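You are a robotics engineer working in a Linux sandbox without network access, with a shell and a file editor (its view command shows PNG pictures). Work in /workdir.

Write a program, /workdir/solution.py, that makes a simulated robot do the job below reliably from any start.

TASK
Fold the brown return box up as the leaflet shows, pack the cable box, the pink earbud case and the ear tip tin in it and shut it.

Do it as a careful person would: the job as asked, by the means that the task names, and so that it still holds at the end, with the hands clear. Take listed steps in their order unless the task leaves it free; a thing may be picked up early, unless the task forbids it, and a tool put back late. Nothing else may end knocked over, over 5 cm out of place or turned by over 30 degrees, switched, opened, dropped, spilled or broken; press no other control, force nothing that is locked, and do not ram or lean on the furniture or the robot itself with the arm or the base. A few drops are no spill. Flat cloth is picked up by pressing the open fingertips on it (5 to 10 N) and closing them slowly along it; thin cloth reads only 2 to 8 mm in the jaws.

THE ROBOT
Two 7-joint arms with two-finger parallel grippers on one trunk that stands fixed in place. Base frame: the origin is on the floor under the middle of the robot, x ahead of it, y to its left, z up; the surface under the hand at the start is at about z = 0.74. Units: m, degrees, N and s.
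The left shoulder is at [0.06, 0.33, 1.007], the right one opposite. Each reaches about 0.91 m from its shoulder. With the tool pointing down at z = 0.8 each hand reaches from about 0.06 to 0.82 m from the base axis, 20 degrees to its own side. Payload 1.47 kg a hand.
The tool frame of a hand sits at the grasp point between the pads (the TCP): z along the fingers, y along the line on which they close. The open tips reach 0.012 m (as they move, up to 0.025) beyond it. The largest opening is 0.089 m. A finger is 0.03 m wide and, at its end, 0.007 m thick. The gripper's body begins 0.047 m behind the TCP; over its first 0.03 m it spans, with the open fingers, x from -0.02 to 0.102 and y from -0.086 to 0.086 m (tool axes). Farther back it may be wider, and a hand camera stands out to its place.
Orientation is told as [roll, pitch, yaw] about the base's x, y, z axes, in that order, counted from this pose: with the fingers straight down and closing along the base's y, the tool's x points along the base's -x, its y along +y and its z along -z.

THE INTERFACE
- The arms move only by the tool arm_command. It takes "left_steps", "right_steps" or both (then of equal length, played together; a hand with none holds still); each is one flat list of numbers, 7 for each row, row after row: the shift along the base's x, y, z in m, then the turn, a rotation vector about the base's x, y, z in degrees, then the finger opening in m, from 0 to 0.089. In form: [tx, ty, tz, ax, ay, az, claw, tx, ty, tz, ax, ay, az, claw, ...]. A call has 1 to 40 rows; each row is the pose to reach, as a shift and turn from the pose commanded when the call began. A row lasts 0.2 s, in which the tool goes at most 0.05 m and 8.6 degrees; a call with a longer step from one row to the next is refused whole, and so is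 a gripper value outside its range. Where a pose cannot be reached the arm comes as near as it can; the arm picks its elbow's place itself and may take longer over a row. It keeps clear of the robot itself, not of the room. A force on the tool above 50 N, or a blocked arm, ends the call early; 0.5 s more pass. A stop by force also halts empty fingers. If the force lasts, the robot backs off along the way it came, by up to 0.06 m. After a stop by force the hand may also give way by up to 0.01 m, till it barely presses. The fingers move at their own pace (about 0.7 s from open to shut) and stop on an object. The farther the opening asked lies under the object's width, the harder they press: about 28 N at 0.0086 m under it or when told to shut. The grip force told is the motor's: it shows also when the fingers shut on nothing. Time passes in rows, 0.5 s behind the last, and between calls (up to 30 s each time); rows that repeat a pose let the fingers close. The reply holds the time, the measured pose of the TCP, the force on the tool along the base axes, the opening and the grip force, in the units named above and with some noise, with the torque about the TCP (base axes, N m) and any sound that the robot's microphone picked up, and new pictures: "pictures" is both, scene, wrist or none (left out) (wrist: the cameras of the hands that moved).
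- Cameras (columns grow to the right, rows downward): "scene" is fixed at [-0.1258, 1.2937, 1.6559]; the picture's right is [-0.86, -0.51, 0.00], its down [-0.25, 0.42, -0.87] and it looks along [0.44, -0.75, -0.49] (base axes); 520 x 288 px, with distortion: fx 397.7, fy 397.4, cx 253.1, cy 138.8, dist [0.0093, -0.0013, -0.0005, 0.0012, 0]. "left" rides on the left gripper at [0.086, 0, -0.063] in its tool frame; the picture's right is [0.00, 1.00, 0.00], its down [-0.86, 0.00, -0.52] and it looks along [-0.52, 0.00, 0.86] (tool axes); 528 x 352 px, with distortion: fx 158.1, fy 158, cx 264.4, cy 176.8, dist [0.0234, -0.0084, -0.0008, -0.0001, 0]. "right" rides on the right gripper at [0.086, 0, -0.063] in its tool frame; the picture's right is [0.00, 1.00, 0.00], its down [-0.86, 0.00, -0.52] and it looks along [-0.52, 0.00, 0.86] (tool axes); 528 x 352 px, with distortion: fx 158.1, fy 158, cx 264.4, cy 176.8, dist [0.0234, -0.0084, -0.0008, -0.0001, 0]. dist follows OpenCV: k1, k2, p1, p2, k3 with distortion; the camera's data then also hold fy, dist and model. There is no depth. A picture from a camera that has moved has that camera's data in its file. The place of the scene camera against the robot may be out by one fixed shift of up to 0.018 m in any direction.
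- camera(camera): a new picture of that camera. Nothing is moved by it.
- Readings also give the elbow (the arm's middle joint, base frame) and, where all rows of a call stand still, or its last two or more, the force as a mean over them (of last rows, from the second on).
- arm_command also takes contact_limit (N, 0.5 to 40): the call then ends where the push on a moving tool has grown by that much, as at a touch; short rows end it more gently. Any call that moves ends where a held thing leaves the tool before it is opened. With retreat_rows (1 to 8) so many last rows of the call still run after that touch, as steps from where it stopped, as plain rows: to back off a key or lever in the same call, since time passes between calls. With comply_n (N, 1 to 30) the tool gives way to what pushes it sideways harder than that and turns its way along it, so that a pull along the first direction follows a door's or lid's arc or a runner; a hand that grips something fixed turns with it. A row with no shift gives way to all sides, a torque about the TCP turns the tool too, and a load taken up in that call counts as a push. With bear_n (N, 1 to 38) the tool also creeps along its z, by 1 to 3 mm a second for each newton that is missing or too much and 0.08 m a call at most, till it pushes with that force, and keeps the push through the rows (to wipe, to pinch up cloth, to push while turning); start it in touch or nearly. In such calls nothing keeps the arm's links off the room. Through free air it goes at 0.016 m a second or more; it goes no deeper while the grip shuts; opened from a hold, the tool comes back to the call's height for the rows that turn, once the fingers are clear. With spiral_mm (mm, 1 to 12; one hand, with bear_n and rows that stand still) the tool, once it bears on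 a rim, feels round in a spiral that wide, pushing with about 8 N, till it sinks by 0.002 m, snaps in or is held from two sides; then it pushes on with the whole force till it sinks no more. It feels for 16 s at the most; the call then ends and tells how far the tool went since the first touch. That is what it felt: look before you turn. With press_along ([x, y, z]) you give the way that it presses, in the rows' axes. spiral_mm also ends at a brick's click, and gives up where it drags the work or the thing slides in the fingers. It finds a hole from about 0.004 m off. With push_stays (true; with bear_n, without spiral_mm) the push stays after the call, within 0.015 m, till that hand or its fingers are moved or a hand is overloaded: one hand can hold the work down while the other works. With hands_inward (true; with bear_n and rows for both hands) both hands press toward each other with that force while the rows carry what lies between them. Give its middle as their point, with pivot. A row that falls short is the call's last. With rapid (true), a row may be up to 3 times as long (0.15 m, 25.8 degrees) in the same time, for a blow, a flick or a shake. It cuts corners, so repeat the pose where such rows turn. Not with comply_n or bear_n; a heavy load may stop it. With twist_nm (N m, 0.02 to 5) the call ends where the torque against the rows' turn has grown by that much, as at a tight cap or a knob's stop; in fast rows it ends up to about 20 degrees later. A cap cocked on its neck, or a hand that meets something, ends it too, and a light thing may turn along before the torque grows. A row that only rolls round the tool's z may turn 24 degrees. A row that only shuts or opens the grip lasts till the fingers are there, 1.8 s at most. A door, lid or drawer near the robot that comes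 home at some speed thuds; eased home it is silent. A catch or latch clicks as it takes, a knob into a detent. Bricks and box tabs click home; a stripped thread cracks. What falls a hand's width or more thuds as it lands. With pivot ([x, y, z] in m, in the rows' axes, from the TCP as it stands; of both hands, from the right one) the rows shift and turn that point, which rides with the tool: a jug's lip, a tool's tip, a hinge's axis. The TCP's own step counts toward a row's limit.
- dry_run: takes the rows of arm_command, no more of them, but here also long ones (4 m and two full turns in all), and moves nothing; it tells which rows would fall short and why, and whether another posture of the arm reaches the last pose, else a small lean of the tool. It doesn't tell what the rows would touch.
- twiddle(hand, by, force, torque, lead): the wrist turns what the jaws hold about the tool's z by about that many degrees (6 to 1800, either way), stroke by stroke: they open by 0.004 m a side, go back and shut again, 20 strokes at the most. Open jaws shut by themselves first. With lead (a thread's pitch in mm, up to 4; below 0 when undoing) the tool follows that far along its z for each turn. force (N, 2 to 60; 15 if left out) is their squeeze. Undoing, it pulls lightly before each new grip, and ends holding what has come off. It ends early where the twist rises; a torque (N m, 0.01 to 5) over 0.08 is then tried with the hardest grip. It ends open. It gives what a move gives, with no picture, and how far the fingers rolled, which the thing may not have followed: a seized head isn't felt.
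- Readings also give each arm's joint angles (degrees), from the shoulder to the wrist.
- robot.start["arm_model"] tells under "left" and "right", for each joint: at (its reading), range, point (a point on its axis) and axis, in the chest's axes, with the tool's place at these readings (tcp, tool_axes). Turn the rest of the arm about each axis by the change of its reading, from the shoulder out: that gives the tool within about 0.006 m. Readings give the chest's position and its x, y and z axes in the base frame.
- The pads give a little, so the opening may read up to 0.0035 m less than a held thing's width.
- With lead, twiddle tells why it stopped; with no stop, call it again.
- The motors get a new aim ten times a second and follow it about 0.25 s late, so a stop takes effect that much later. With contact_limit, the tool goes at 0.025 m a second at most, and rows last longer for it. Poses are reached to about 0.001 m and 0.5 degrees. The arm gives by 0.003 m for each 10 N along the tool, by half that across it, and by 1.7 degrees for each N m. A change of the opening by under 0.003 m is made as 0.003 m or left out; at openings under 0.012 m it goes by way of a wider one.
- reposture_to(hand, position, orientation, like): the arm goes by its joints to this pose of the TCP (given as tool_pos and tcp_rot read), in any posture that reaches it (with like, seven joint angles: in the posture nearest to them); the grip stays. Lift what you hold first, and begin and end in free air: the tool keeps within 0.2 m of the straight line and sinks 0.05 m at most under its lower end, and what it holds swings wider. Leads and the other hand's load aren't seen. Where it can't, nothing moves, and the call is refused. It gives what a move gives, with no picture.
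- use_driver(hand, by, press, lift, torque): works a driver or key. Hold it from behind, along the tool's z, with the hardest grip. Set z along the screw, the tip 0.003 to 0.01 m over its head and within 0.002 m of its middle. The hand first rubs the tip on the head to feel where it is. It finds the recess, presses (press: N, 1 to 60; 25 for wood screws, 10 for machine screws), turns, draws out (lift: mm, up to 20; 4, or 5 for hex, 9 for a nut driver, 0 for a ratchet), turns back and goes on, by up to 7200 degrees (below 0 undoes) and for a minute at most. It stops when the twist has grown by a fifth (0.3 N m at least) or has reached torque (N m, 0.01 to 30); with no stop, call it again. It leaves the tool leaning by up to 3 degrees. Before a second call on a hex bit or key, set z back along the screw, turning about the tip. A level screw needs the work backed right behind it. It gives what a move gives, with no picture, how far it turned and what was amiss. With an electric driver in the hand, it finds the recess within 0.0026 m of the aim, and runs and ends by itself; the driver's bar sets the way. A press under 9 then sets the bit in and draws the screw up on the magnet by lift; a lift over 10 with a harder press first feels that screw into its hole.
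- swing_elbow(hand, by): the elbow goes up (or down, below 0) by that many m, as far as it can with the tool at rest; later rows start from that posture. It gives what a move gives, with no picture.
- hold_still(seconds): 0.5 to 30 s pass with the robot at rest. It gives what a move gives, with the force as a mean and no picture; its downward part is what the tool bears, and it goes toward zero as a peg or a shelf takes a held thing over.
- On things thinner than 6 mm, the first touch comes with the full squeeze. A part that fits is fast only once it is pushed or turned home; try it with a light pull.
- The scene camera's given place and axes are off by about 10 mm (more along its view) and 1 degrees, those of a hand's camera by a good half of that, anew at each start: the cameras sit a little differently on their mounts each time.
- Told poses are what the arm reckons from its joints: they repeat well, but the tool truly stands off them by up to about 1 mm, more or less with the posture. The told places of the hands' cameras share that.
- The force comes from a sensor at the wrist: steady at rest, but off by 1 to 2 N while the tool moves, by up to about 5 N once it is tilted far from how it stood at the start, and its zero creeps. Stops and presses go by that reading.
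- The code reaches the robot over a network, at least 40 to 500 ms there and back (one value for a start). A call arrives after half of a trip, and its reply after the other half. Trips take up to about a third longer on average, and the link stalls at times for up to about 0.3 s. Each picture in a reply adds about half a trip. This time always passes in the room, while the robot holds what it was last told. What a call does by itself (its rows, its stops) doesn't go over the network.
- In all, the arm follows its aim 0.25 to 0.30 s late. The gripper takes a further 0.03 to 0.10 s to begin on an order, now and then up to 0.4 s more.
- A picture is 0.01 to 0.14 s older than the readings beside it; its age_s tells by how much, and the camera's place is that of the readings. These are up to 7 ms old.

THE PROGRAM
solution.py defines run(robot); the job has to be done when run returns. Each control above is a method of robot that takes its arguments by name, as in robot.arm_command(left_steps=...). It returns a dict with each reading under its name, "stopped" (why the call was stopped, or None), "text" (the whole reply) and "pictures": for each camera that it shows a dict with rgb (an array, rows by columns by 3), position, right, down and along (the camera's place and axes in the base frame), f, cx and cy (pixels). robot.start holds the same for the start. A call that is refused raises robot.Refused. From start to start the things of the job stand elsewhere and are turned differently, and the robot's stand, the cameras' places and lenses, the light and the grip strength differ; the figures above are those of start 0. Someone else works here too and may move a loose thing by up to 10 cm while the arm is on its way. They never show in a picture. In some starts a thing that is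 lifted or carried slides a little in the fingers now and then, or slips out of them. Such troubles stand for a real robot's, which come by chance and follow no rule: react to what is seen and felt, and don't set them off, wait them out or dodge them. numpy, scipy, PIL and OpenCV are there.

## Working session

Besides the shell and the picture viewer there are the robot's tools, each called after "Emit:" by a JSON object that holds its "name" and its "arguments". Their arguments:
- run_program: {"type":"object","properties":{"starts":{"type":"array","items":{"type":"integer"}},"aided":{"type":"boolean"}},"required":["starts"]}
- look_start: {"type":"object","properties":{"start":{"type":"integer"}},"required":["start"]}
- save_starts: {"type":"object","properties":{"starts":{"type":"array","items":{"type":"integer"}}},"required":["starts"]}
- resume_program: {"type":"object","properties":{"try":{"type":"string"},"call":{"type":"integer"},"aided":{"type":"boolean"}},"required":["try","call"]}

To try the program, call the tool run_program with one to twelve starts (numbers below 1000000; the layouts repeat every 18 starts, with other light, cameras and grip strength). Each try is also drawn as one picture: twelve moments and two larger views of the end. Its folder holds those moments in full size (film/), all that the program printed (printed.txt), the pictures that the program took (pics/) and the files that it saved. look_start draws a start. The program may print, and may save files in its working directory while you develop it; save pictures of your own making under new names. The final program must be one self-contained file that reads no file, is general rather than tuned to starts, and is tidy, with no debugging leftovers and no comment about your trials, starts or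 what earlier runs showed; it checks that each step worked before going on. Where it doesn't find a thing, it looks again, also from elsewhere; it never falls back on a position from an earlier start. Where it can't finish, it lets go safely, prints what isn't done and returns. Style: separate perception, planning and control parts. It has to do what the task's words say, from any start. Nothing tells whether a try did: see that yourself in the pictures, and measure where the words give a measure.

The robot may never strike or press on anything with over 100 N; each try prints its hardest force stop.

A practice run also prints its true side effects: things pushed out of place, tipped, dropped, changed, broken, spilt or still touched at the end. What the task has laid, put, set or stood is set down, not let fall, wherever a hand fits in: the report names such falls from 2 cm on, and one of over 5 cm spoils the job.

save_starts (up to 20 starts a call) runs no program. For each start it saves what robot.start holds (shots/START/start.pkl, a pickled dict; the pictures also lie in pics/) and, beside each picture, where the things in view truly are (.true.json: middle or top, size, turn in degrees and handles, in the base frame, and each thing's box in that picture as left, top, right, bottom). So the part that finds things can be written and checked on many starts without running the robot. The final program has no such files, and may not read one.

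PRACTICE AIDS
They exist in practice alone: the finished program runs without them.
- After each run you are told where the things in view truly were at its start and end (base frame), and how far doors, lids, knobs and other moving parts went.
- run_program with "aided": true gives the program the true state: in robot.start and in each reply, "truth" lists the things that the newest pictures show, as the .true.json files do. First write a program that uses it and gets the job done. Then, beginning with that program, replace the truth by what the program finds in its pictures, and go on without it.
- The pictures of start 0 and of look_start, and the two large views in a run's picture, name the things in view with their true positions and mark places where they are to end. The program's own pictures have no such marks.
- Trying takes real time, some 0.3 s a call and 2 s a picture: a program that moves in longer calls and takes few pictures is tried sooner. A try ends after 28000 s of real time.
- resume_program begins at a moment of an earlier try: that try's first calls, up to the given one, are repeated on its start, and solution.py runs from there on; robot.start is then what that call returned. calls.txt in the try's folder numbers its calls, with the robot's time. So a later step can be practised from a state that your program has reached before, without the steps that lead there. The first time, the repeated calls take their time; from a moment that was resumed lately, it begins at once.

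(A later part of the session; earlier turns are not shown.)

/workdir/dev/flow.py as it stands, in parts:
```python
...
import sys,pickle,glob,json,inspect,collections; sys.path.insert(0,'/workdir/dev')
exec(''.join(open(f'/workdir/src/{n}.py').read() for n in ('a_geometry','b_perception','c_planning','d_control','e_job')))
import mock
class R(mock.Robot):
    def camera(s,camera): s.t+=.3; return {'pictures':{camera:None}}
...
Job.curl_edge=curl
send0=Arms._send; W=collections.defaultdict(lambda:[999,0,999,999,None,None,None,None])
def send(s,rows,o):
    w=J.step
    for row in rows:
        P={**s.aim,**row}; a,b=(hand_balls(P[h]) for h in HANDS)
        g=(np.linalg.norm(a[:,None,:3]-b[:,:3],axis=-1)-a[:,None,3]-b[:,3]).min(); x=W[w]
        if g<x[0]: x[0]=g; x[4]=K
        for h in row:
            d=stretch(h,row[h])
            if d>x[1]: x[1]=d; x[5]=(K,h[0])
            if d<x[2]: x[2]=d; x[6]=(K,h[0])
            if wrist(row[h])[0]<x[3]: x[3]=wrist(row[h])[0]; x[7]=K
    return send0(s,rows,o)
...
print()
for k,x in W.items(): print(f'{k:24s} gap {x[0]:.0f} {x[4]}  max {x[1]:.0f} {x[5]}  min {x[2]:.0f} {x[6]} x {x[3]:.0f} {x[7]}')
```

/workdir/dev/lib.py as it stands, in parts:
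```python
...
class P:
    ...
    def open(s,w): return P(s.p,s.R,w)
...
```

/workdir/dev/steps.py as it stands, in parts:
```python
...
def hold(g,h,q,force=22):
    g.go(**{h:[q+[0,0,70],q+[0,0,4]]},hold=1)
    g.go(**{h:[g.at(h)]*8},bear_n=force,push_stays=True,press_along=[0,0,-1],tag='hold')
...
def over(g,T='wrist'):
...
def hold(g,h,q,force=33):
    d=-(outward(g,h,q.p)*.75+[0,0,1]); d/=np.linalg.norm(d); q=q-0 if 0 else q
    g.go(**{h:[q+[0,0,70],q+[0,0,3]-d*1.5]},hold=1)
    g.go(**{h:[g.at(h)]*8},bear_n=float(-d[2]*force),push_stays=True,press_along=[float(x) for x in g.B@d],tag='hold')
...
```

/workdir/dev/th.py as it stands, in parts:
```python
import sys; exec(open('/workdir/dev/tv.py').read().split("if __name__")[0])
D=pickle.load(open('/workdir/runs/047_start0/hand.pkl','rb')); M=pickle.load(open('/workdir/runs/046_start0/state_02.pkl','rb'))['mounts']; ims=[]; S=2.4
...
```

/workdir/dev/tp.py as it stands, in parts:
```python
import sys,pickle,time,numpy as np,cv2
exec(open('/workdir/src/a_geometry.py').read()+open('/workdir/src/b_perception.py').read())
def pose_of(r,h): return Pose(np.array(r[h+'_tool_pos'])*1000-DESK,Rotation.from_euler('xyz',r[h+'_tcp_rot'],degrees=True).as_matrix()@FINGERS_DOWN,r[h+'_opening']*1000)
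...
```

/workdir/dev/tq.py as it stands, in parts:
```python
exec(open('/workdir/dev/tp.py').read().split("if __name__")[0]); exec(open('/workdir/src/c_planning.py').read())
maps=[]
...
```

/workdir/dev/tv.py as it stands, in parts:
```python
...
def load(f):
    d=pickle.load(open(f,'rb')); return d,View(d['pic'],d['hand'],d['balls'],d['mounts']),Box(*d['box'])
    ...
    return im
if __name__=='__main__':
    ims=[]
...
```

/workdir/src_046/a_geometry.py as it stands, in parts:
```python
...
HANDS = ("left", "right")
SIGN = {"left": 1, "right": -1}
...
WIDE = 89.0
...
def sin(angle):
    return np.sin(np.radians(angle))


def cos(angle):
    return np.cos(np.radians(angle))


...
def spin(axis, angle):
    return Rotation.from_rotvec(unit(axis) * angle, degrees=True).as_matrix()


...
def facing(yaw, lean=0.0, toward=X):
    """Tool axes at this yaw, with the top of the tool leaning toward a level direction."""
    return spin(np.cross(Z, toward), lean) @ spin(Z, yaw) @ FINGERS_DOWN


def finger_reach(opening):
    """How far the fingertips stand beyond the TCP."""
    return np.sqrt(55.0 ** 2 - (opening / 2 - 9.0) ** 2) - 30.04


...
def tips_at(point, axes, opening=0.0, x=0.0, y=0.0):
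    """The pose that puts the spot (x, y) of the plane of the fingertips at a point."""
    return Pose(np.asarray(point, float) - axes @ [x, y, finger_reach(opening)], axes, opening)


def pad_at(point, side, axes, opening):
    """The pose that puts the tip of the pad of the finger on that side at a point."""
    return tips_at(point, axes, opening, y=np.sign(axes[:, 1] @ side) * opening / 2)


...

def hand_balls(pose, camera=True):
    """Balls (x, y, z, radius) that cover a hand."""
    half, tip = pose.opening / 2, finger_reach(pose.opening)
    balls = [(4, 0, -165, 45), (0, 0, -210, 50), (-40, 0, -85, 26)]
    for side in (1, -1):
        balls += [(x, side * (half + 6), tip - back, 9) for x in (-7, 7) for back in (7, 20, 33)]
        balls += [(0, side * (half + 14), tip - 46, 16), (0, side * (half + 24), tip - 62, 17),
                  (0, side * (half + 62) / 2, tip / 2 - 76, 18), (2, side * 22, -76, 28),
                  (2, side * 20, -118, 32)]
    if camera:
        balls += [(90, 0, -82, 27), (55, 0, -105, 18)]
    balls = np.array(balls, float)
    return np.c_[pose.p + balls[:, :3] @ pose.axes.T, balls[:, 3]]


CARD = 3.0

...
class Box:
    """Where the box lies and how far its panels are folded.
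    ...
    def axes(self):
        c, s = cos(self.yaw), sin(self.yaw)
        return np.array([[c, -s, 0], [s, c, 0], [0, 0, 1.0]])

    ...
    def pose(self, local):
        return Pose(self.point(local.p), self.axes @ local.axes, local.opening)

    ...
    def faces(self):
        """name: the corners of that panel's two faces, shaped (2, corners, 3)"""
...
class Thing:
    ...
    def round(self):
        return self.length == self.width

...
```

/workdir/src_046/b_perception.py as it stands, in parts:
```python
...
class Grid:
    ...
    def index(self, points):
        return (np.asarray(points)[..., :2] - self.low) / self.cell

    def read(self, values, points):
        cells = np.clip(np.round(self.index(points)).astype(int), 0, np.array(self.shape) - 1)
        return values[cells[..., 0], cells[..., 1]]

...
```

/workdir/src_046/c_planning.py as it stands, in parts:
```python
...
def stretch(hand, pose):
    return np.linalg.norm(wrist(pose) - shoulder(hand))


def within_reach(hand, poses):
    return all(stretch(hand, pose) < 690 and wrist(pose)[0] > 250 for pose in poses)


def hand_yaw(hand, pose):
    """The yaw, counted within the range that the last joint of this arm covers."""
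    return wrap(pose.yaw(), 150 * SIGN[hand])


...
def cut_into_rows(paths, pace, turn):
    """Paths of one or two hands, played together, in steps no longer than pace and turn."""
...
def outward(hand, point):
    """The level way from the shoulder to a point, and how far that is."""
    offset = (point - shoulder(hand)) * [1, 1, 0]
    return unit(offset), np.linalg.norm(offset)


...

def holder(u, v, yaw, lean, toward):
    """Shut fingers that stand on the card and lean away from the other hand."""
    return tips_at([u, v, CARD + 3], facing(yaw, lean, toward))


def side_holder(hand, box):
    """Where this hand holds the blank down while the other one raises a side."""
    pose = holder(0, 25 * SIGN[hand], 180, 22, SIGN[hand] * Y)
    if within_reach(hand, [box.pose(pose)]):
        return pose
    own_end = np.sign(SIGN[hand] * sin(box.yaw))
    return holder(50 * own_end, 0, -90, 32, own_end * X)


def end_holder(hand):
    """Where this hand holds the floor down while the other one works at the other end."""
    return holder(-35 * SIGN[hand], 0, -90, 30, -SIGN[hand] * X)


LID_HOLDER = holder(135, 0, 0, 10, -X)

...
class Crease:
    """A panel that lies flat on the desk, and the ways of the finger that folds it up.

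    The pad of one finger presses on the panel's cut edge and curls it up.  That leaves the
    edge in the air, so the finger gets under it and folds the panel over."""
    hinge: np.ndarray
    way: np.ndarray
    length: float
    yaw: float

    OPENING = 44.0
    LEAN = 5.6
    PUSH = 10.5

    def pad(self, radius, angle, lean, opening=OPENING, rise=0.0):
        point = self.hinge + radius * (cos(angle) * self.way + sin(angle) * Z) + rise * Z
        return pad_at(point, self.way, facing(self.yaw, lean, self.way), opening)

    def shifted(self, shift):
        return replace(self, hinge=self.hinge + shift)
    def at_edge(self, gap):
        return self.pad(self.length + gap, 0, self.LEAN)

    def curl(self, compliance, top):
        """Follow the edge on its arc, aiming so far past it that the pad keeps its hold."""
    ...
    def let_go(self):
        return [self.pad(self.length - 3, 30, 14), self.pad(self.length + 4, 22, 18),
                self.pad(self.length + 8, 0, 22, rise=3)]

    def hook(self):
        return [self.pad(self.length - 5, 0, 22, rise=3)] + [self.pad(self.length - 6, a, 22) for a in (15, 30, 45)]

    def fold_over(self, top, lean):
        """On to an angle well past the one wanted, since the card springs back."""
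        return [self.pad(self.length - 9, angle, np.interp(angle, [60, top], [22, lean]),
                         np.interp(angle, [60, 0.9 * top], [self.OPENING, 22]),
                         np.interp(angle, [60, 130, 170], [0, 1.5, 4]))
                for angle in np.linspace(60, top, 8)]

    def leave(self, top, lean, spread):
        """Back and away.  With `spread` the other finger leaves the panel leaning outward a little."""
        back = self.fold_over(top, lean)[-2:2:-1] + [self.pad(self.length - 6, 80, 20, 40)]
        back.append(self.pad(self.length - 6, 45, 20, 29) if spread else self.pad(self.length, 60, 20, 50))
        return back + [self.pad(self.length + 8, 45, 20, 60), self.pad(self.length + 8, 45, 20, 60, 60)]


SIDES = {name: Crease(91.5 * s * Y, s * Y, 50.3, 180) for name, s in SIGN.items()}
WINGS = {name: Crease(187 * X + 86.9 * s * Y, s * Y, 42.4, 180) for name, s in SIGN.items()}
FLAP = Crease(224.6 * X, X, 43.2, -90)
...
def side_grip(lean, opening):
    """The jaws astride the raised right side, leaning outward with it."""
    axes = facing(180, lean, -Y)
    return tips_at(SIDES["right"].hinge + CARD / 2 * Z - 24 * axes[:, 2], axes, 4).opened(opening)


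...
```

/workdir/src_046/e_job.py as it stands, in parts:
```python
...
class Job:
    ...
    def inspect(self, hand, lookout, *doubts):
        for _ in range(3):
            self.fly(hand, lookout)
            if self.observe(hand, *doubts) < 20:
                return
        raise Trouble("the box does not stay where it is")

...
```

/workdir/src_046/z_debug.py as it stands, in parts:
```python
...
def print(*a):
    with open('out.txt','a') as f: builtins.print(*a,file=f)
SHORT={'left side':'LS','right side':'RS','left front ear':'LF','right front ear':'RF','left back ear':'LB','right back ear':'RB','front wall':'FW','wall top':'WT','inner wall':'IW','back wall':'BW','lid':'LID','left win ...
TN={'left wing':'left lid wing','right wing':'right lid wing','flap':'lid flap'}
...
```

```bash
cd /workdir && cat > dev/solid.py <<'EOF'
"measured hand as boxes; gaps to the other hand and to panels"
import numpy as np, functools
def _reach(w): return np.sqrt(55.0**2-(w/2-9.0)**2)-30.04
@functools.lru_cache(None)
def boxes(w,fingers=True):
    half=w/2; tip=_reach(w); B=[]
    cy=np.interp(w,[0,44,89],[52,72,87]); cz=np.interp(w,[0,44,89],[-36,-48.6,-68])
    for s in (1,-1):
        def add(x0,x1,y0,y1,z0,z1): B.append(((x0,min(s*y0,s*y1),z0),(x1,max(s*y0,s*y1),z1)))
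        if fingers:
            add(-15,15,half,half+7,tip-7,tip); add(-15,15,half,half+13,tip-40,tip-7)
        add(-13,13,half,half+18,tip-50,tip-42); add(-13,13,half,half+27,tip-66,tip-54)
        for t in np.linspace(0,1,5):
            y=(half+27)*(1-t)+cy*t; z=(tip-57)*(1-t)+cz*t; add(-12,12,y-12,y,z-14,z)
        for t in np.linspace(0,1,4)[1:]:
            y=cy*(1-t)+52*t; z=cz*(1-t)+(-92)*t; add(-12,12,y-12,y,z-14,z)
    B+=[((-27,-52,-75),(29,52,-46)),((-38,-52,-161),(38,52,-75)),((-60,-32,-121),(-27,32,-79)),((29,-25,-105),(112,25,-62)),((-40,-40,-290),(40,40,-161)),((-12,30,-174),(12,56,-156))]
    return np.array(B,float)
@functools.lru_cache(None)
def pts(w,fingers=True):
    P=[]
    for lo,hi in boxes(w,fingers):
        g=np.stack(np.meshgrid(*[np.linspace(a,b,max(2,int((b-a)/7)+1)) for a,b in zip(lo,hi)],indexing='ij'),-1).reshape(-1,3)
        on=((g==lo)|(g==hi)).sum(1)>=2; P.append(g[on])
    return np.vstack(P)
def W(p): return int(round(np.clip(p.opening,0,89)/2)*2) if p.opening<88 else 89
def sdf(pose,P,fingers=True):
    L=(P-pose.p)@pose.axes; B=boxes(W(pose),fingers); c=B.mean(1); h=(B[:,1]-B[:,0])/2
    q=abs(L[:,None]-c)-h; return (np.linalg.norm(np.maximum(q,0),axis=-1)+np.minimum(q.max(-1),0)).min(1)
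def cloud(pose,fingers=True): return pose.p+pts(W(pose),fingers)@pose.axes.T
def gap(a,b):
    if np.linalg.norm(a.p-b.p)>420: return 150
    return min(sdf(a,cloud(b)).min(),sdf(b,cloud(a)).min(),150)
def panel_points(box,names=None):
    P=[]
    for n,f in box.faces().items():
        if names and n not in names: continue
        for k in (0,1):
            rim=np.linspace(f[k],np.roll(f[k],1,axis=0),30).reshape(-1,3); P.append(np.linspace(rim,rim.mean(0),4).reshape(-1,3))
    return np.vstack(P)
EOF
cat > dev/hold.py <<'EOF'
import sys; sys.path.insert(0,'/workdir/dev'); from solid import *
exec(''.join(open(f'/workdir/src/{n}.py').read() for n in ('a_geometry','b_perception','c_planning')))
def dense(path): return [r['a'] for r in cut_into_rows({'a':path},8,5)]
def work(c,top=165,lean=12,spread=True): return dense([c.at_edge(7)+70*Z,c.at_edge(7)]+c.curl(np.eye(3)*.6,40)+c.let_go()+c.hook()+c.fold_over(top,lean)+c.leave(top,lean,spread))
if __name__=='__main__':
    W_=work(SIDES['left'])
    for nm,h in [('old',holder(0,-25,180,22,-Y))]+[(f'v{v} lean{l}',holder(0,-v,90,l,-Y)) for v in (40,50,60) for l in (0,5,10,14)]:
        print(nm,'hand %.0f'%min(gap(h,p) for p in W_),'side',[round(sdf(h,panel_points(Box(0,0,0,{'right side':a,'right front ear':-40,'right back ear':-40}),['right side','right front ear','right back ear'])).min()) for a in (75,85,95,100)])
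    W_=work(SIDES['right'])
    for u in (-50,-55):
      for v in (0,20,40,55):
        for l in (32,38):
            h=holder(u,v,-90,l,-X); b=Box(539,-290,-97); print(u,v,l,'hand %.0f'%min(gap(h,p) for p in W_),'stretch %.0f'%stretch('left',b.pose(h)),'low %.0f'%cloud(h,False)[:,2].min())
EOF
python3 dev/hold.py
```

```text
old hand -1 side [4, -5, -5, -4]
v40 lean0 hand -15 side [35, 35, 30, 27]
v40 lean5 hand -6 side [35, 29, 24, 24]
v40 lean10 hand 1 side [30, 23, 19, 19]
v40 lean14 hand 10 side [24, 18, 16, 16]
v50 lean0 hand -8 side [25, 25, 21, 17]
v50 lean5 hand -0 side [25, 24, 18, 14]
v50 lean10 hand 10 side [23, 19, 14, 10]
v50 lean14 hand 18 side [18, 15, 11, 7]
v60 lean0 hand -1 side [16, 16, 11, 8]
v60 lean5 hand 8 side [15, 15, 8, 4]
v60 lean10 hand 18 side [15, 12, 4, 0]
v60 lean14 hand 27 side [15, 9, 1, -1]
-50 0 32 hand 2 stretch 661 low 30
-50 0 38 hand 12 stretch 650 low 21
-50 20 32 hand 13 stretch 678 low 30
-50 20 38 hand 19 stretch 667 low 21
-50 40 32 hand 24 stretch 695 low 30
-50 40 38 hand 31 stretch 684 low 21
-50 55 32 hand 35 stretch 708 low 30
-50 55 38 hand 41 stretch 697 low 21
-55 0 32 hand 6 stretch 658 low 30
-55 0 38 hand 17 stretch 647 low 21
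-55 20 32 hand 15 stretch 675 low 30
-55 20 38 hand 22 stretch 664 low 21
-55 40 32 hand 28 stretch 692 low 30
-55 40 38 hand 35 stretch 681 low 21
-55 55 32 hand 37 stretch 705 low 30
-55 55 38 hand 45 stretch 694 low 21
```

```bash
cd /workdir && cat > dev/hold2.py <<'EOF'
exec(open('/workdir/dev/hold.py').read().split("if __name__")[0])
import itertools
from multiprocessing import Pool
c=SIDES['left']; W_=c.fold_over(165,12)[4:]+[c.leave(165,12,True)[0]]
PP=np.vstack([panel_points(Box(0,0,0,{'right side':a,'right front ear':-40,'right back ear':-40}),['right side']) for a in (80,93)])[::2]
def ev(a):
    yaw,u,v,l,d=a; h=holder(u,v,yaw,l,np.array([cos(d),sin(d),0])); s=sdf(h,PP).min()
    if s<5: return -9,s,a
    return min(gap(h,p) for p in W_),s,a
if __name__=='__main__':
  with Pool(4) as P:
    for yaw in (90,120,135,150,180,210,240,270):
        for us in ((0,),(-25,25),(-45,45)):
            R=P.map(ev,list(itertools.product([yaw],us,(-30,-40,-50,-60),(6,12,20),(-150,-120,-90,-60,-30) if us!=(0,) else (-120,-90,-60))))
            b=max(R,key=lambda r:min(r[:2])); print(b[2],'hand %.0f side %.0f'%b[:2],end=' | ')
        print()
EOF
nproc; time python3 dev/hold2.py; python3 - <<'EOF'
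import pickle
s=pickle.load(open('/workdir/shots/0/start.pkl','rb'))
print([ (j['range']) for j in s['arm_model']['left']['joints']] if 'joints' in s['arm_model']['left'] else s['arm_model']['left'])
EOF
```

```text
2
(90, 0, -50, 12, -90) hand 14 side 18 | (90, -25, -50, 12, -90) hand 14 side 15 | (90, -45, -50, 20, -150) hand 22 side 16 | 
(120, 0, -50, 20, -60) hand 20 side 11 | (120, 25, -40, 20, -90) hand 19 side 16 | (120, 45, -40, 20, -30) hand 21 side 16 | 
(135, 0, -40, 20, -60) hand 13 side 16 | (135, 25, -40, 20, -90) hand 18 side 13 | (135, -45, -40, 20, -150) hand 20 side 15 | 
(150, 0, -50, 20, -60) hand 12 side 11 | (150, 25, -40, 20, -90) hand 15 side 12 | (150, 45, -40, 12, -60) hand 10 side 13 | 
(180, 0, -60, 6, -90) hand 11 side 13 | (180, 25, -60, 12, -150) hand 11 side 11 | (180, 45, -50, 20, -150) hand 8 side 11 | 
(210, 0, -50, 20, -120) hand 10 side 11 | (210, -25, -40, 20, -90) hand 14 side 12 | (210, 45, -30, 20, -30) hand 10 side 13 | 
(240, 0, -60, 12, -60) hand -2 side 5 | (240, 25, -60, 12, -120) hand -1 side 6 | (240, 45, -40, 20, -90) hand 5 side 5 | 
(270, 0, -40, 20, -120) hand -9 side 5 | (270, 25, -60, 20, -30) hand -5 side 5 | (270, 45, -50, 20, -60) hand 0 side 9 | 
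{'at': [37.53, -22.96, -16.38, 126.89, -6.46, 75.35, -155.72], 'range': [[-175.0, 175.0], [-116.0, 118.0], [-175.0, 175.0], [-3.0, 181.0], [-175.0, 175.0], [-95.0, 178.0], [-175.0, 175.0]], 'point': [[0.06, 0.33, 0.0], [0.06, 0.33, 0.0], [-0.0306, 0.3996, 0.2698], [0.0152, 0.3831, 0.2894], [0.3391, 0.2482, 0.2771], [0.3391, 0.2482, 0.2771], [0.4085, 0.2172, 0.1801]], 'axis': [[0.0, 0.0, -1.0], [0.6092, 0.793, 0.0], [0.3094, -0.2377, -0.9208], [0.3785, 0.919, -0.11], [-0.8834, 0.3942, 0.2534], [0.4072, 0.9133, -0.0012], [0.001, 0.0009, 1.0]], 'slides': [False, False, False, False, False, False, False], 'tcp': [0.4083, 0.217, 0.0303], 'tool_axes': [[-1.0, -0.0044, 0.001], [-0.0044, 1.0, -0.0009], [-0.001, -0.0009, -1.0]]}
real	0m49.817s
user	1m17.563s
sys	0m18.642s
```

```bash
cd /workdir && cat > dev/hold3.py <<'EOF'
exec(open('/workdir/dev/hold.py').read().split("if __name__")[0])
import itertools
def holder(u,v,yaw,lean,toward):
    axes=facing(yaw,lean,toward); s=-np.sign(np.round(axes[2,:2],3))
    return tips_at([u,v,CARD+.3],axes,x=15*s[0],y=7*s[1])
c=SIDES['left']; W_=c.fold_over(165,12)[5:]
PP=np.vstack([panel_points(Box(0,0,0,{'right side':a}),['right side']) for a in (80,93)])[::3]
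R=[]
for a in itertools.product((120,135,150),(0,),(-40,-45,-50),(20,26,32),(-105,-90,-75,-60,-45)):
    yaw,u,v,l,d=a; h=holder(u,v,yaw,l,np.array([cos(d),sin(d),0])); s=sdf(h,PP).min()
    if s>7: R.append((min(gap(h,p) for p in W_),s,a))
for v in (-40,-45,-50):
    for r in sorted([r for r in R if r[2][2]==v],key=lambda r:-min(r[:2]))[:4]: print(r[2],'hand %.0f side %.0f'%r[:2])
EOF
time python3 dev/hold3.py
```

```text
(120, 0, -40, 26, -45) hand 7 side 8
(120, 0, -40, 26, -60) hand 11 side 7
(120, 0, -40, 20, -75) hand 2 side 10
(135, 0, -40, 20, -45) hand 0 side 9
(120, 0, -45, 26, -45) hand 12 side 10
(120, 0, -45, 20, -60) hand 3 side 9
(135, 0, -45, 20, -45) hand 2 side 9
(120, 0, -45, 20, -45) hand -0 side 14
(120, 0, -50, 20, -60) hand 7 side 9
(120, 0, -50, 26, -45) hand 16 side 7
(135, 0, -50, 20, -45) hand 6 side 7
(120, 0, -50, 20, -45) hand 4 side 12
real	0m1.505s
user	0m1.574s
sys	0m0.132s
```

```bash
cd /workdir && python3 - <<'EOF'
import re
p='src/c_planning.py'; s=open(p).read()
old=s[s.index('def holder(u, v'):s.index('def end_holder')]
new='''def holder(u, v, yaw, lean, toward):
    """Shut fingers that stand on the card and lean away from the other hand."""
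    axes = facing(yaw, lean, toward)
    return tips_at([u, v, CARD + 0.3 + abs(axes[2, :2]) @ [15, 7]], axes)


def side_holder(hand, box):
    """Where this hand holds the blank down while the other one raises a side."""
    s = SIGN[hand]
    pose = holder(0, 40 * s, 180 + 45 * s, 20, cos(60) * X + sin(60) * s * Y)
    if within_reach(hand, [box.pose(pose)]):
        return pose
    own_end = np.sign(s * sin(box.yaw))
    return holder(50 * own_end, 20 * s, -90 * s, 38, own_end * X)


'''
s=s.replace(old,new); open(p,'w').write(s)
p='src/a_geometry.py'; s=open(p).read()
old=s[s.index('def hand_balls'):s.index('CARD = 3.0')]
new='''def hand_balls(pose, camera=True):
    """Balls (x, y, z, radius) that cover a hand."""
    half, tip = pose.opening / 2, finger_reach(pose.opening)
    elbow_y, elbow_z = (np.interp(pose.opening, [0, 44, WIDE], row) for row in ([41, 61, 76], [-44, -56, -75]))
    balls = [(4, 0, -165, 45), (0, 0, -210, 50), (-40, 0, -90, 26)]
    for side in (1, -1):
        balls += [(x, side * (half + 6), tip - back, 9) for x in (-7, 7) for back in (7, 20, 33)]
        balls += [(0, side * (half + 10), tip - 46, 14), (0, side * (half + 22), tip - 64, 15),
                  (0, side * elbow_y, elbow_z, 15), (0, side * 27, -72, 30), (0, side * 22, -118, 36)]
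    if camera:
        balls += [(90, 0, -82, 27), (55, 0, -100, 20)]
    balls = np.array(balls, float)
    return np.c_[pose.p + balls[:, :3] @ pose.axes.T, balls[:, 3]]


'''
s=s.replace(old,new); open(p,'w').write(s)
p='dev/flow.py'; s=open(p).read()
s=s.replace("import mock\n","import mock, solid\n")
s=s.replace("W=collections.defaultdict(lambda:[999,0,999,999,None,None,None,None])","W=collections.defaultdict(lambda:[999,0,999,999,None,None,None,None,999,None,0,None]); SEEN={}")
s=s.replace("        if g<x[0]: x[0]=g; x[4]=K\n","""        if g<25: g=solid.gap(*P.values())
        who=next(f.function for f in inspect.stack(0)[1:] if f.function not in ('move','go','go_both','send'))
        if g<x[0]: x[0]=g; x[4]=(K,who)
        for h in row:
            if row[h].p[2]<130:
                k=repr(J.box)
                if k not in SEEN: q=solid.panel_points(J.box); SEEN[k]=q[q[:,2]>8][::5]
                q=SEEN[k]; q=q[np.linalg.norm(q-row[h].p,axis=1)<150]
                if len(q):
                    g=solid.sdf(row[h],q,False).min()
                    if g<x[8]: x[8]=g; x[9]=(K,h[0],who)
            way,_=outward(h,row[h].p); roll=SIGN[h]*hand_yaw(h,row[h])-180-SIGN[h]*np.degrees(np.arctan2(way[1],way[0]))
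            if abs(roll)>abs(x[10]): x[10]=roll; x[11]=(K,h[0],who)
""")
s=s.replace("x {x[3]:.0f} {x[7]}')","x {x[3]:.0f} {x[7]} box {x[8]:.0f} {x[9]} roll {x[10]:.0f} {x[11]}'.replace(\"'\",''))")
open(p,'w').write(s)
EOF
time python3 dev/flow.py 0 4 11 14 13 16
```

```text
0 249 633; 4 260 667; 11 230 595; 14 250 636; 13 258 649; 16 242 627; 
raise the right side     gap -11 (4, travel)  max 673 (16, l)  min 264 (4, r) x 292 4 box 999 None roll 131 (14, l, travel)
raise the left side      gap 8 (14, make_up)  max 672 (4, l)  min 272 (4, r) x 254 4 box 8 (4, r, press) roll 148 (4, r, travel)
lay the box crosswise    gap 26 (16, travel)  max 670 (0, r)  min 242 (11, r) x 242 11 box 16 (0, r, carry_box) roll 148 (4, r, travel)
fold the back ears in    gap 45 (4, fold_ears)  max 660 (0, r)  min 288 (4, r) x 293 4 box 5 (0, r, fold_ears) roll 137 (4, r, travel)
fold the front ears in   gap 45 (13, fold_ears)  max 651 (0, l)  min 267 (4, l) x 293 4 box 5 (0, l, fold_ears) roll 43 (4, l, travel)
raise the front wall     gap 16 (13, raise_front_wall)  max 676 (0, l)  min 395 (4, l) x 325 4 box 26 (0, l, raise_front_wall) roll 48 (4, l, travel)
lock the inner wall      gap 10 (13, lock_inner_wall)  max 594 (0, r)  min 405 (4, l) x 415 4 box -2 (0, l, lock_inner_wall) roll 38 (4, r, travel)
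crease the back wall     gap 83 (4, travel)  max 627 (0, r)  min 413 (4, r) x 465 4 box 7 (0, r, squeeze) roll 45 (4, r, travel)
fold the left wing       gap -21 (0, fold_panel)  max 686 (0, r)  min 408 (0, l) x 430 0 box 2 (0, l, press) roll 137 (4, l, travel)
fold the right wing      gap -20 (4, fold_panel)  max 588 (0, r)  min 252 (4, r) x 252 4 box 72 (4, r, curl_edge) roll 120 (4, r, curl_edge)
fold the flap            gap -8 (4, fold_panel)  max 496 (0, r)  min 340 (4, r) x 355 4 box 49 (0, r, curl_edge) roll 107 (4, r, travel)
raise the back wall      gap 28 (4, travel)  max 636 (0, r)  min 408 (0, l) x 430 0 box -9 (0, r, swing_tray) roll 137 (4, l, travel)
pack the cable box       gap 119 (4, travel)  max 696 (16, r)  min 189 (4, r) x 245 4 box 5 (0, r, squeeze) roll -188 (16, r, travel)
pack the earbud case     gap 83 (4, travel)  max 681 (16, l)  min 252 (4, l) x 278 11 box 32 (0, l, put) roll -77 (16, l, put)
pack the ear tip tin     gap 117 (4, travel)  max 687 (0, r)  min 192 (13, r) x 245 14 box 11 (11, r, put) roll -105 (4, r, put)
shut the lid             gap 36 (0, shut_lid)  max 626 (0, l)  min 406 (4, l) x 430 0 box -5 (0, r, shut_lid) roll 121 (4, l, shut_lid)
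real	1m31.116s
user	1m28.226s
sys	0m3.040s
```

```bash
cd /workdir && cat runs/046_start11/out.txt | cut -c1-170 | sed -n '1,200p' | awk '/^\[8\]/,/^\[13\]/'
```

```text
[8] crease the back wall call 184 t=429 cpu=31 (463,-5,-90)
  #186 see R q0.87 mv0.6 err(-2,-1,0) bw=0 tip=-4 | 
  #189 grip_front_wall:379 R w9.2  
  #190 swing_tray:385 R F(0,5,2) w9.2 WT=82 BW=90 
  #192 swing_tray:385 R w9.2 BW=40 
  #193 let_tray_go:388 LB=90 RB=92 
  #196 see R q0.91 mv0.7 err(-1,-1,0) bw=-0 tip=38 | 
[9] fold the left wing call 196 t=456 cpu=33 (463,-6,-90)
  #200 see R q0.87 mv2.4 err(-3,0,0) lw=1 | 
  #203 press L e(-2,-1,-3) F(-2,-2,32)  
  #205 see R q0.87 mv0.8 err(-3,1,0) lw=1 | 
  #208 feel_desk 1.4
  #209 curl_edge:230 R e(1,3,0) F(0,7,0)  
  #210 curl_edge:235 R e(1,6,3) F(-1,12,0) w46.5 LW=3 
  #211 curl_edge:238 R e(1,6,4) F(0,11,4) w45.9 LW=38 
  #212 curl_edge:240 LW=16 
  #213 fold_panel:252 LW=49 
  #214 fold_panel:254 LW=163 
  #218 fold_panel:258 LW=95 
  #221 see R q0.84 mv1.1 err(-3,1,-1) lw=90 | 
[10] fold the right wing call 221 t=512 cpu=36 (465,-4,-91)
  #223 see R q0.54 mv2.6 err(-1,2,-1) rw=-1 | 
  #226 feel_desk 0.6
  #227 curl_edge:230 R e(0,-2,0) F(1,-5,3)  
  #228 curl_edge:235 R e(0,-6,-1) F(0,-11,4) w46.9  
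  #229 curl_edge:238 R e(0,-4,-1) F(-1,-8,3) w45.9 RW=40 
  #230 curl_edge:240 R e(0,3,4) J(-28,-13,52,171,-43,-2,159) RW=18 right hand out of reach, approached as far as the arm can: row 7 (row 7: the arm would meet the robot's
  #231 fold_panel:252 R J(-17,-13,39,169,-43,1,157) RW=48 
  #232 fold_panel:254 R J(-3,2,22,156,-27,12,136) RW=163 
  #234 make_up R J(-3,2,22,156,-27,12,136)  
  #236 fold_panel:258 RW=95 
  #239 see R q0.53 mv1.2 err(-2,1,-1) rw=90 | 
[11] fold the flap call 239 t=554 cpu=39 (466,-5,-91)
  #241 see R q0.75 mv3.3 err(-3,-1,0) fl=-3 | 
  #244 feel_desk 1.0
  #245 curl_edge:230 R e(4,1,0) F(9,1,3)  
  #246 curl_edge:235 R e(7,1,0) F(13,1,1) w45.9  
  #247 curl_edge:238 R e(4,2,0) F(9,3,1) FL=38 
  #248 curl_edge:240 FL=16 
  #249 fold_panel:252 R e(2,0,-1) F(6,1,-1) LID=2 FL=42 
  #250 fold_panel:254 R F(4,1,-1) LID=1 FL=107 
  #252 make_up R F(4,1,-1)  
  #254 fold_panel:258 FL=60 
  #257 see R q0.78 mv3.5 err(-7,-1,0) fl=55 | 
[12] raise the back wall call 257 t=594 cpu=41 (465,0,-90)
  #259 travel L e(-8,-7,-25)  
  #262 see R q0.73 mv14.0 err(-2,-3,-1) bw=32 tip=-6 | 
[13] pack the cable box call 262 t=604 cpu=42 (463,13,-91)
```

```bash
cd /workdir && python3 dev/th.py && ls runs/047_start0 runs/047_start0/pics
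```

```text
runs/047_start0:
calls.txt
film
film.png
hand.pkl
pics
printed.txt
solution.py

runs/047_start0/pics:
000_left.json
000_left.png
000_right.json
000_right.png
000_scene.json
000_scene.png
010_right.json
010_right.png
012_right.json
012_right.png
015_right.json
015_right.png
017_right.json
017_right.png
020_right.json
020_right.png
```

View /workdir/v/f.png

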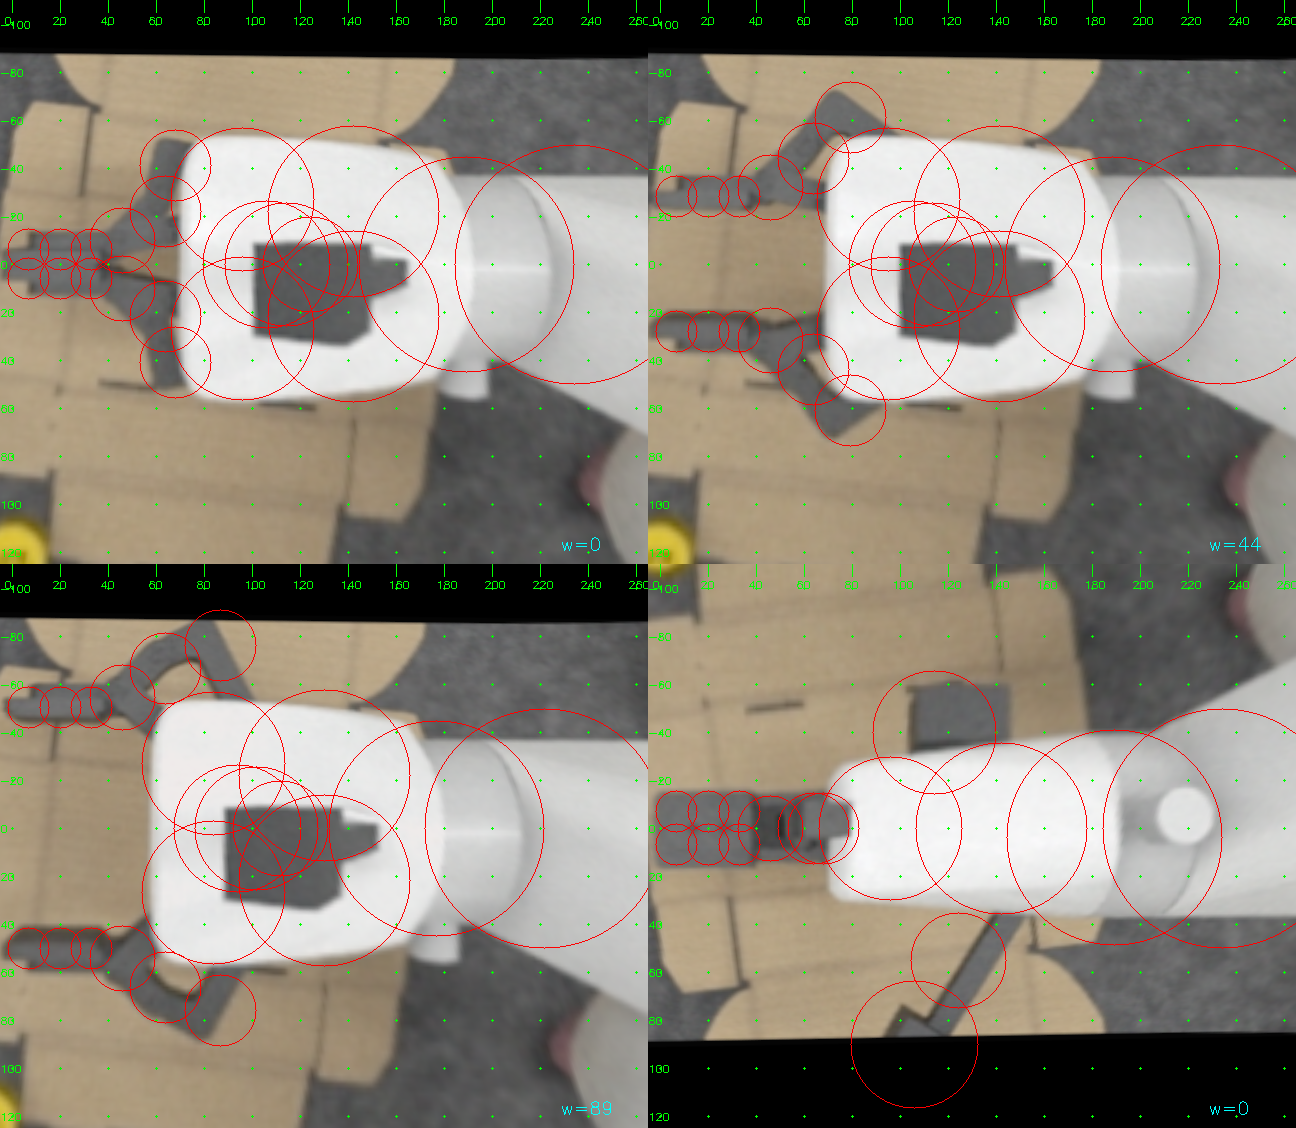

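```bash
cd /workdir && python3 - <<'EOF'
p='dev/solid.py'; s=open(p).read()
s=s.replace("((-60,-32,-121),(-27,32,-79)),((29,-25,-105),(112,25,-62))","((-60,-12,-124),(-27,30,-76)),((68,-22,-94),(85,22,-66)),((85,-22,-90),(100,22,-56)),((98,-22,-80),(116,22,-50)),((36,-15,-125),(58,15,-102)),((58,-15,-110),(80,15,-88))")
open(p,'w').write(s)
EOF
cat > dev/hold4.py <<'EOF'
exec(open('/workdir/dev/hold.py').read().split("if __name__")[0])
import itertools
from multiprocessing import Pool
def key(c,top,lean): return [c.curl(np.eye(3)*.6,40)[k] for k in (0,-1)]+c.fold_over(top,lean)[::2]+c.fold_over(top,lean)[-1:]+c.leave(top,lean,False)[-4:-1]
K={'L':key(WINGS['left'],165,12),'R':key(WINGS['right'],165,12),'F':key(FLAP,104,30)}
F={'left side':90,'right side':90,'front wall':90,'wall top':82,'inner wall':98,**{f'{a} {b} ear':90 for a in HANDS for b in('front','back')}}
def pp(**k):
    P=np.vstack([panel_points(Box(0,0,0,{**F,'tipped':t,**{n.replace('_',' '):a for n,a in k.items()}})) for t in (34,42)]); return P[P[:,2]>9][::7]
PP={'L':pp(),'R':pp(left_wing=95),'F':pp(left_wing=95,right_wing=95)}
def ev(a):
    u,v,yaw,l,d=a; h=holder(u,v,yaw,l,np.array([cos(d),sin(d),0])); o={}
    if max(stretch('left',Box(x,y,-90).pose(h)) for x,y in ((513,20),(465,-6)))>680: return a,o
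    for k in K:
        if k=='L' and v>0 or k=='R' and v<0: continue
        s=min(sdf(h,PP[k]).min(),sdf(h+30*Z,PP[k]).min())
        if s>8: o[k]=(round(min(gap(h,p) for p in K[k])),round(s))
    return a,o
if __name__=='__main__':
    with Pool(2) as P: R=P.map(ev,list(itertools.product((135,150),(-40,0,40),(-90,-45,0,45,90),(10,20,30),(135,180,225))))
    for ks in ('L','R','F','RF','LF','LRF'):
        r=sorted([(min(min(o[k]) for k in ks),a,[o[k] for k in ks]) for a,o in R if all(k in o for k in ks)],reverse=True)[:4]
        print(ks,*r,sep='\n   ')
EOF
time python3 dev/hold4.py
```

```text
L
   (14, (135, -40, 90, 10, 225), [(17, 14)])
   (11, (135, -40, -45, 10, 225), [(14, 11)])
   (10, (135, -40, -45, 10, 180), [(10, 12)])
   (8, (150, -40, 90, 10, 225), [(8, 15)])
R
   (11, (135, 40, 45, 10, 135), [(14, 11)])
   (10, (135, 40, 45, 10, 180), [(10, 12)])
   (8, (135, 40, -90, 10, 135), [(8, 13)])
   (6, (150, 40, 0, 10, 135), [(6, 12)])
F
   (12, (135, 40, -90, 30, 225), [(12, 15)])
   (12, (135, -40, 90, 30, 135), [(12, 15)])
   (11, (135, 0, 90, 20, 180), [(11, 23)])
   (11, (135, 0, -90, 20, 180), [(11, 21)])
RF
   (8, (135, 40, 45, 10, 135), [(14, 11), (8, 11)])
   (6, (135, 40, 45, 10, 180), [(10, 12), (6, 12)])
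   (4, (135, 40, -90, 30, 225), [(4, 15), (12, 15)])
   (4, (135, 40, -90, 10, 135), [(8, 13), (4, 13)])
LF
   (8, (135, 0, 90, 30, 225), [(12, 8), (14, 8)])
   (8, (135, -40, -45, 10, 225), [(14, 11), (8, 11)])
   (6, (135, -40, -45, 10, 180), [(10, 12), (6, 12)])
   (4, (135, 0, -90, 30, 225), [(4, 9), (14, 9)])
LRF
   (-2, (150, 0, 90, 30, 180), [(-2, 10), (0, 10), (10, 10)])
   (-2, (150, 0, -90, 30, 180), [(-2, 11), (0, 11), (10, 11)])
   (-2, (135, 0, 90, 20, 180), [(-2, 23), (0, 23), (11, 23)])
   (-2, (135, 0, -90, 20, 180), [(-2, 21), (0, 21), (11, 21)])
real	0m24.738s
user	0m41.535s
sys	0m5.463s
```

```bash
cd /workdir && python3 - <<'EOF'
p='src/c_planning.py'; s=open(p).read()
s=s.replace("LID_HOLDER = holder(135, 0, 0, 10, -X)","LID_HOLDER = holder(134, 0, -90, 24, -X)")
s=s.replace('''    yaw: float

    OPENING = 44.0''','''    yaw: float
    slant: float = 0.0

    OPENING = 44.0''')
s=s.replace('''        point = self.hinge + radius * (cos(angle) * self.way + sin(angle) * Z) + rise * Z
        return pad_at(point, self.way, facing(self.yaw, lean, self.way), opening)
''','''        slant = self.slant * np.clip((angle - 60) / 60, 0, 1)
        point = self.hinge + radius * (cos(angle) * self.way + sin(angle) * Z) + (rise + 15 * sin(slant)) * Z
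        return pad_at(point, self.way, spin(Y, slant) @ facing(self.yaw, lean, self.way), opening)
''')
s=s.replace("s * Y, 42.4, 180) for","s * Y, 42.4, 180, slant=10) for")
s=s.replace('''    edge in the air, so the finger gets under it and folds the panel over."""''','''    edge in the air, so the finger gets under it and folds the panel over.  With a slant the hand
    leans along the crease as it comes over, away from the other hand."""''')
open(p,'w').write(s)
EOF
cat > dev/hold5.py <<'EOF'
exec(open('/workdir/dev/hold4.py').read().split("if __name__")[0])
for a in ((134,0,-90,24,180),(134,0,-90,20,180),(130,0,-90,22,180),(138,0,-90,26,180)): print(ev(a))
h=LID_HOLDER
for k in K: print(k,[round(gap(h,p)) for p in K[k]])
EOF
python3 dev/hold5.py
```

```text
Traceback (most recent call last):
  File "/workdir/dev/hold5.py", line 1, in <module>
    exec(open('/workdir/dev/hold4.py').read().split("if __name__")[0])
    ~~~~^^^^^^^^^^^^^^^^^^^^^^^^^^^^^^^^^^^^^^^^^^^^^^^^^^^^^^^^^^^^^^
  File "<string>", line 1
    exec(open('/workdir/dev/hold.py').read().split("
                                                   ^
SyntaxError: unterminated string literal (detected at line 1)
```

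```bash
cd /workdir && sed -i '1s/.*/exec(open("\/workdir\/dev\/hold4.py").read().rsplit("if __name__",1)[0])/' dev/hold5.py && python3 dev/hold5.py
```

```text
((134, 0, -90, 24, 180), {'L': (10, 15), 'R': (17, 15), 'F': (18, 15)})
((134, 0, -90, 20, 180), {'L': (2, 20), 'R': (15, 20), 'F': (12, 20)})
((130, 0, -90, 22, 180), {'L': (10, 14), 'R': (17, 14), 'F': (19, 14)})
((138, 0, -90, 26, 180), {'L': (9, 14), 'R': (17, 14), 'F': (16, 14)})
L [10, 22, 25, 29, 26, 14, 10, 29, 30, 32]
R [23, 28, 30, 29, 32, 24, 17, 29, 30, 37]
F [18, 32, 41, 42, 44, 43, 40, 32, 36, 40]
```

```bash
cd /workdir && sed -i 's/slant=10)/slant=14)/; s/holder(134, 0, -90, 24, -X)/holder(133, 0, -90, 24, -X)/' src/c_planning.py && python3 dev/hold5.py | tail -3 && python3 dev/flow.py 0 4
```

```text
L [11, 22, 25, 33, 34, 24, 20, 32, 31, 33]
R [24, 29, 31, 33, 35, 29, 23, 32, 31, 37]
F [19, 33, 42, 43, 44, 44, 41, 33, 37, 41]
0 249 633; 4 260 666; 
raise the right side     gap -7 (4, travel)  max 671 (4, l)  min 264 (4, r) x 292 4 box 999 None roll 106 (4, r, curl_edge)
raise the left side      gap 8 (4, fold_panel)  max 672 (4, l)  min 272 (4, r) x 254 4 box 8 (4, r, press) roll 148 (4, r, travel)
lay the box crosswise    gap 89 (4, travel)  max 670 (0, r)  min 317 (4, r) x 249 4 box 16 (0, r, carry_box) roll 148 (4, r, travel)
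fold the back ears in    gap 45 (4, fold_ears)  max 660 (0, r)  min 288 (4, r) x 293 4 box 5 (0, r, fold_ears) roll 137 (4, r, travel)
fold the front ears in   gap 45 (4, fold_ears)  max 651 (0, l)  min 267 (4, l) x 293 4 box 5 (0, l, fold_ears) roll 43 (4, l, travel)
raise the front wall     gap 16 (4, raise_front_wall)  max 676 (0, l)  min 395 (4, l) x 325 4 box 26 (0, l, raise_front_wall) roll 48 (4, l, travel)
lock the inner wall      gap 10 (4, lock_inner_wall)  max 594 (0, r)  min 405 (4, l) x 415 4 box -2 (0, l, lock_inner_wall) roll 38 (4, r, travel)
crease the back wall     gap 83 (4, travel)  max 627 (0, r)  min 413 (4, r) x 465 4 box 7 (0, r, squeeze) roll 45 (4, r, travel)
fold the left wing       gap 9 (4, curl_edge)  max 686 (0, r)  min 408 (0, l) x 430 0 box 15 (0, l, press) roll 108 (4, r, fold_panel)
fold the right wing      gap 30 (4, curl_edge)  max 588 (0, r)  min 252 (4, r) x 252 4 box 70 (4, r, curl_edge) roll 120 (4, r, curl_edge)
fold the flap            gap 12 (4, curl_edge)  max 496 (0, r)  min 340 (4, r) x 355 4 box 38 (0, r, curl_edge) roll 107 (4, r, travel)
raise the back wall      gap 59 (4, travel)  max 636 (0, r)  min 408 (0, l) x 430 0 box -9 (0, r, swing_tray) roll 47 (4, l, travel)
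pack the cable box       gap 119 (4, travel)  max 687 (0, r)  min 189 (4, r) x 245 4 box 5 (0, r, squeeze) roll 58 (4, r, put)
pack the earbud case     gap 83 (4, travel)  max 615 (0, r)  min 252 (4, l) x 292 4 box 32 (0, l, put) roll -67 (4, l, put)
pack the ear tip tin     gap 117 (4, travel)  max 687 (0, r)  min 229 (4, r) x 285 4 box 14 (0, r, squeeze) roll -105 (4, r, put)
shut the lid             gap 36 (0, shut_lid)  max 626 (0, l)  min 406 (4, l) x 430 0 box -5 (0, r, shut_lid) roll 121 (4, l, shut_lid)
```

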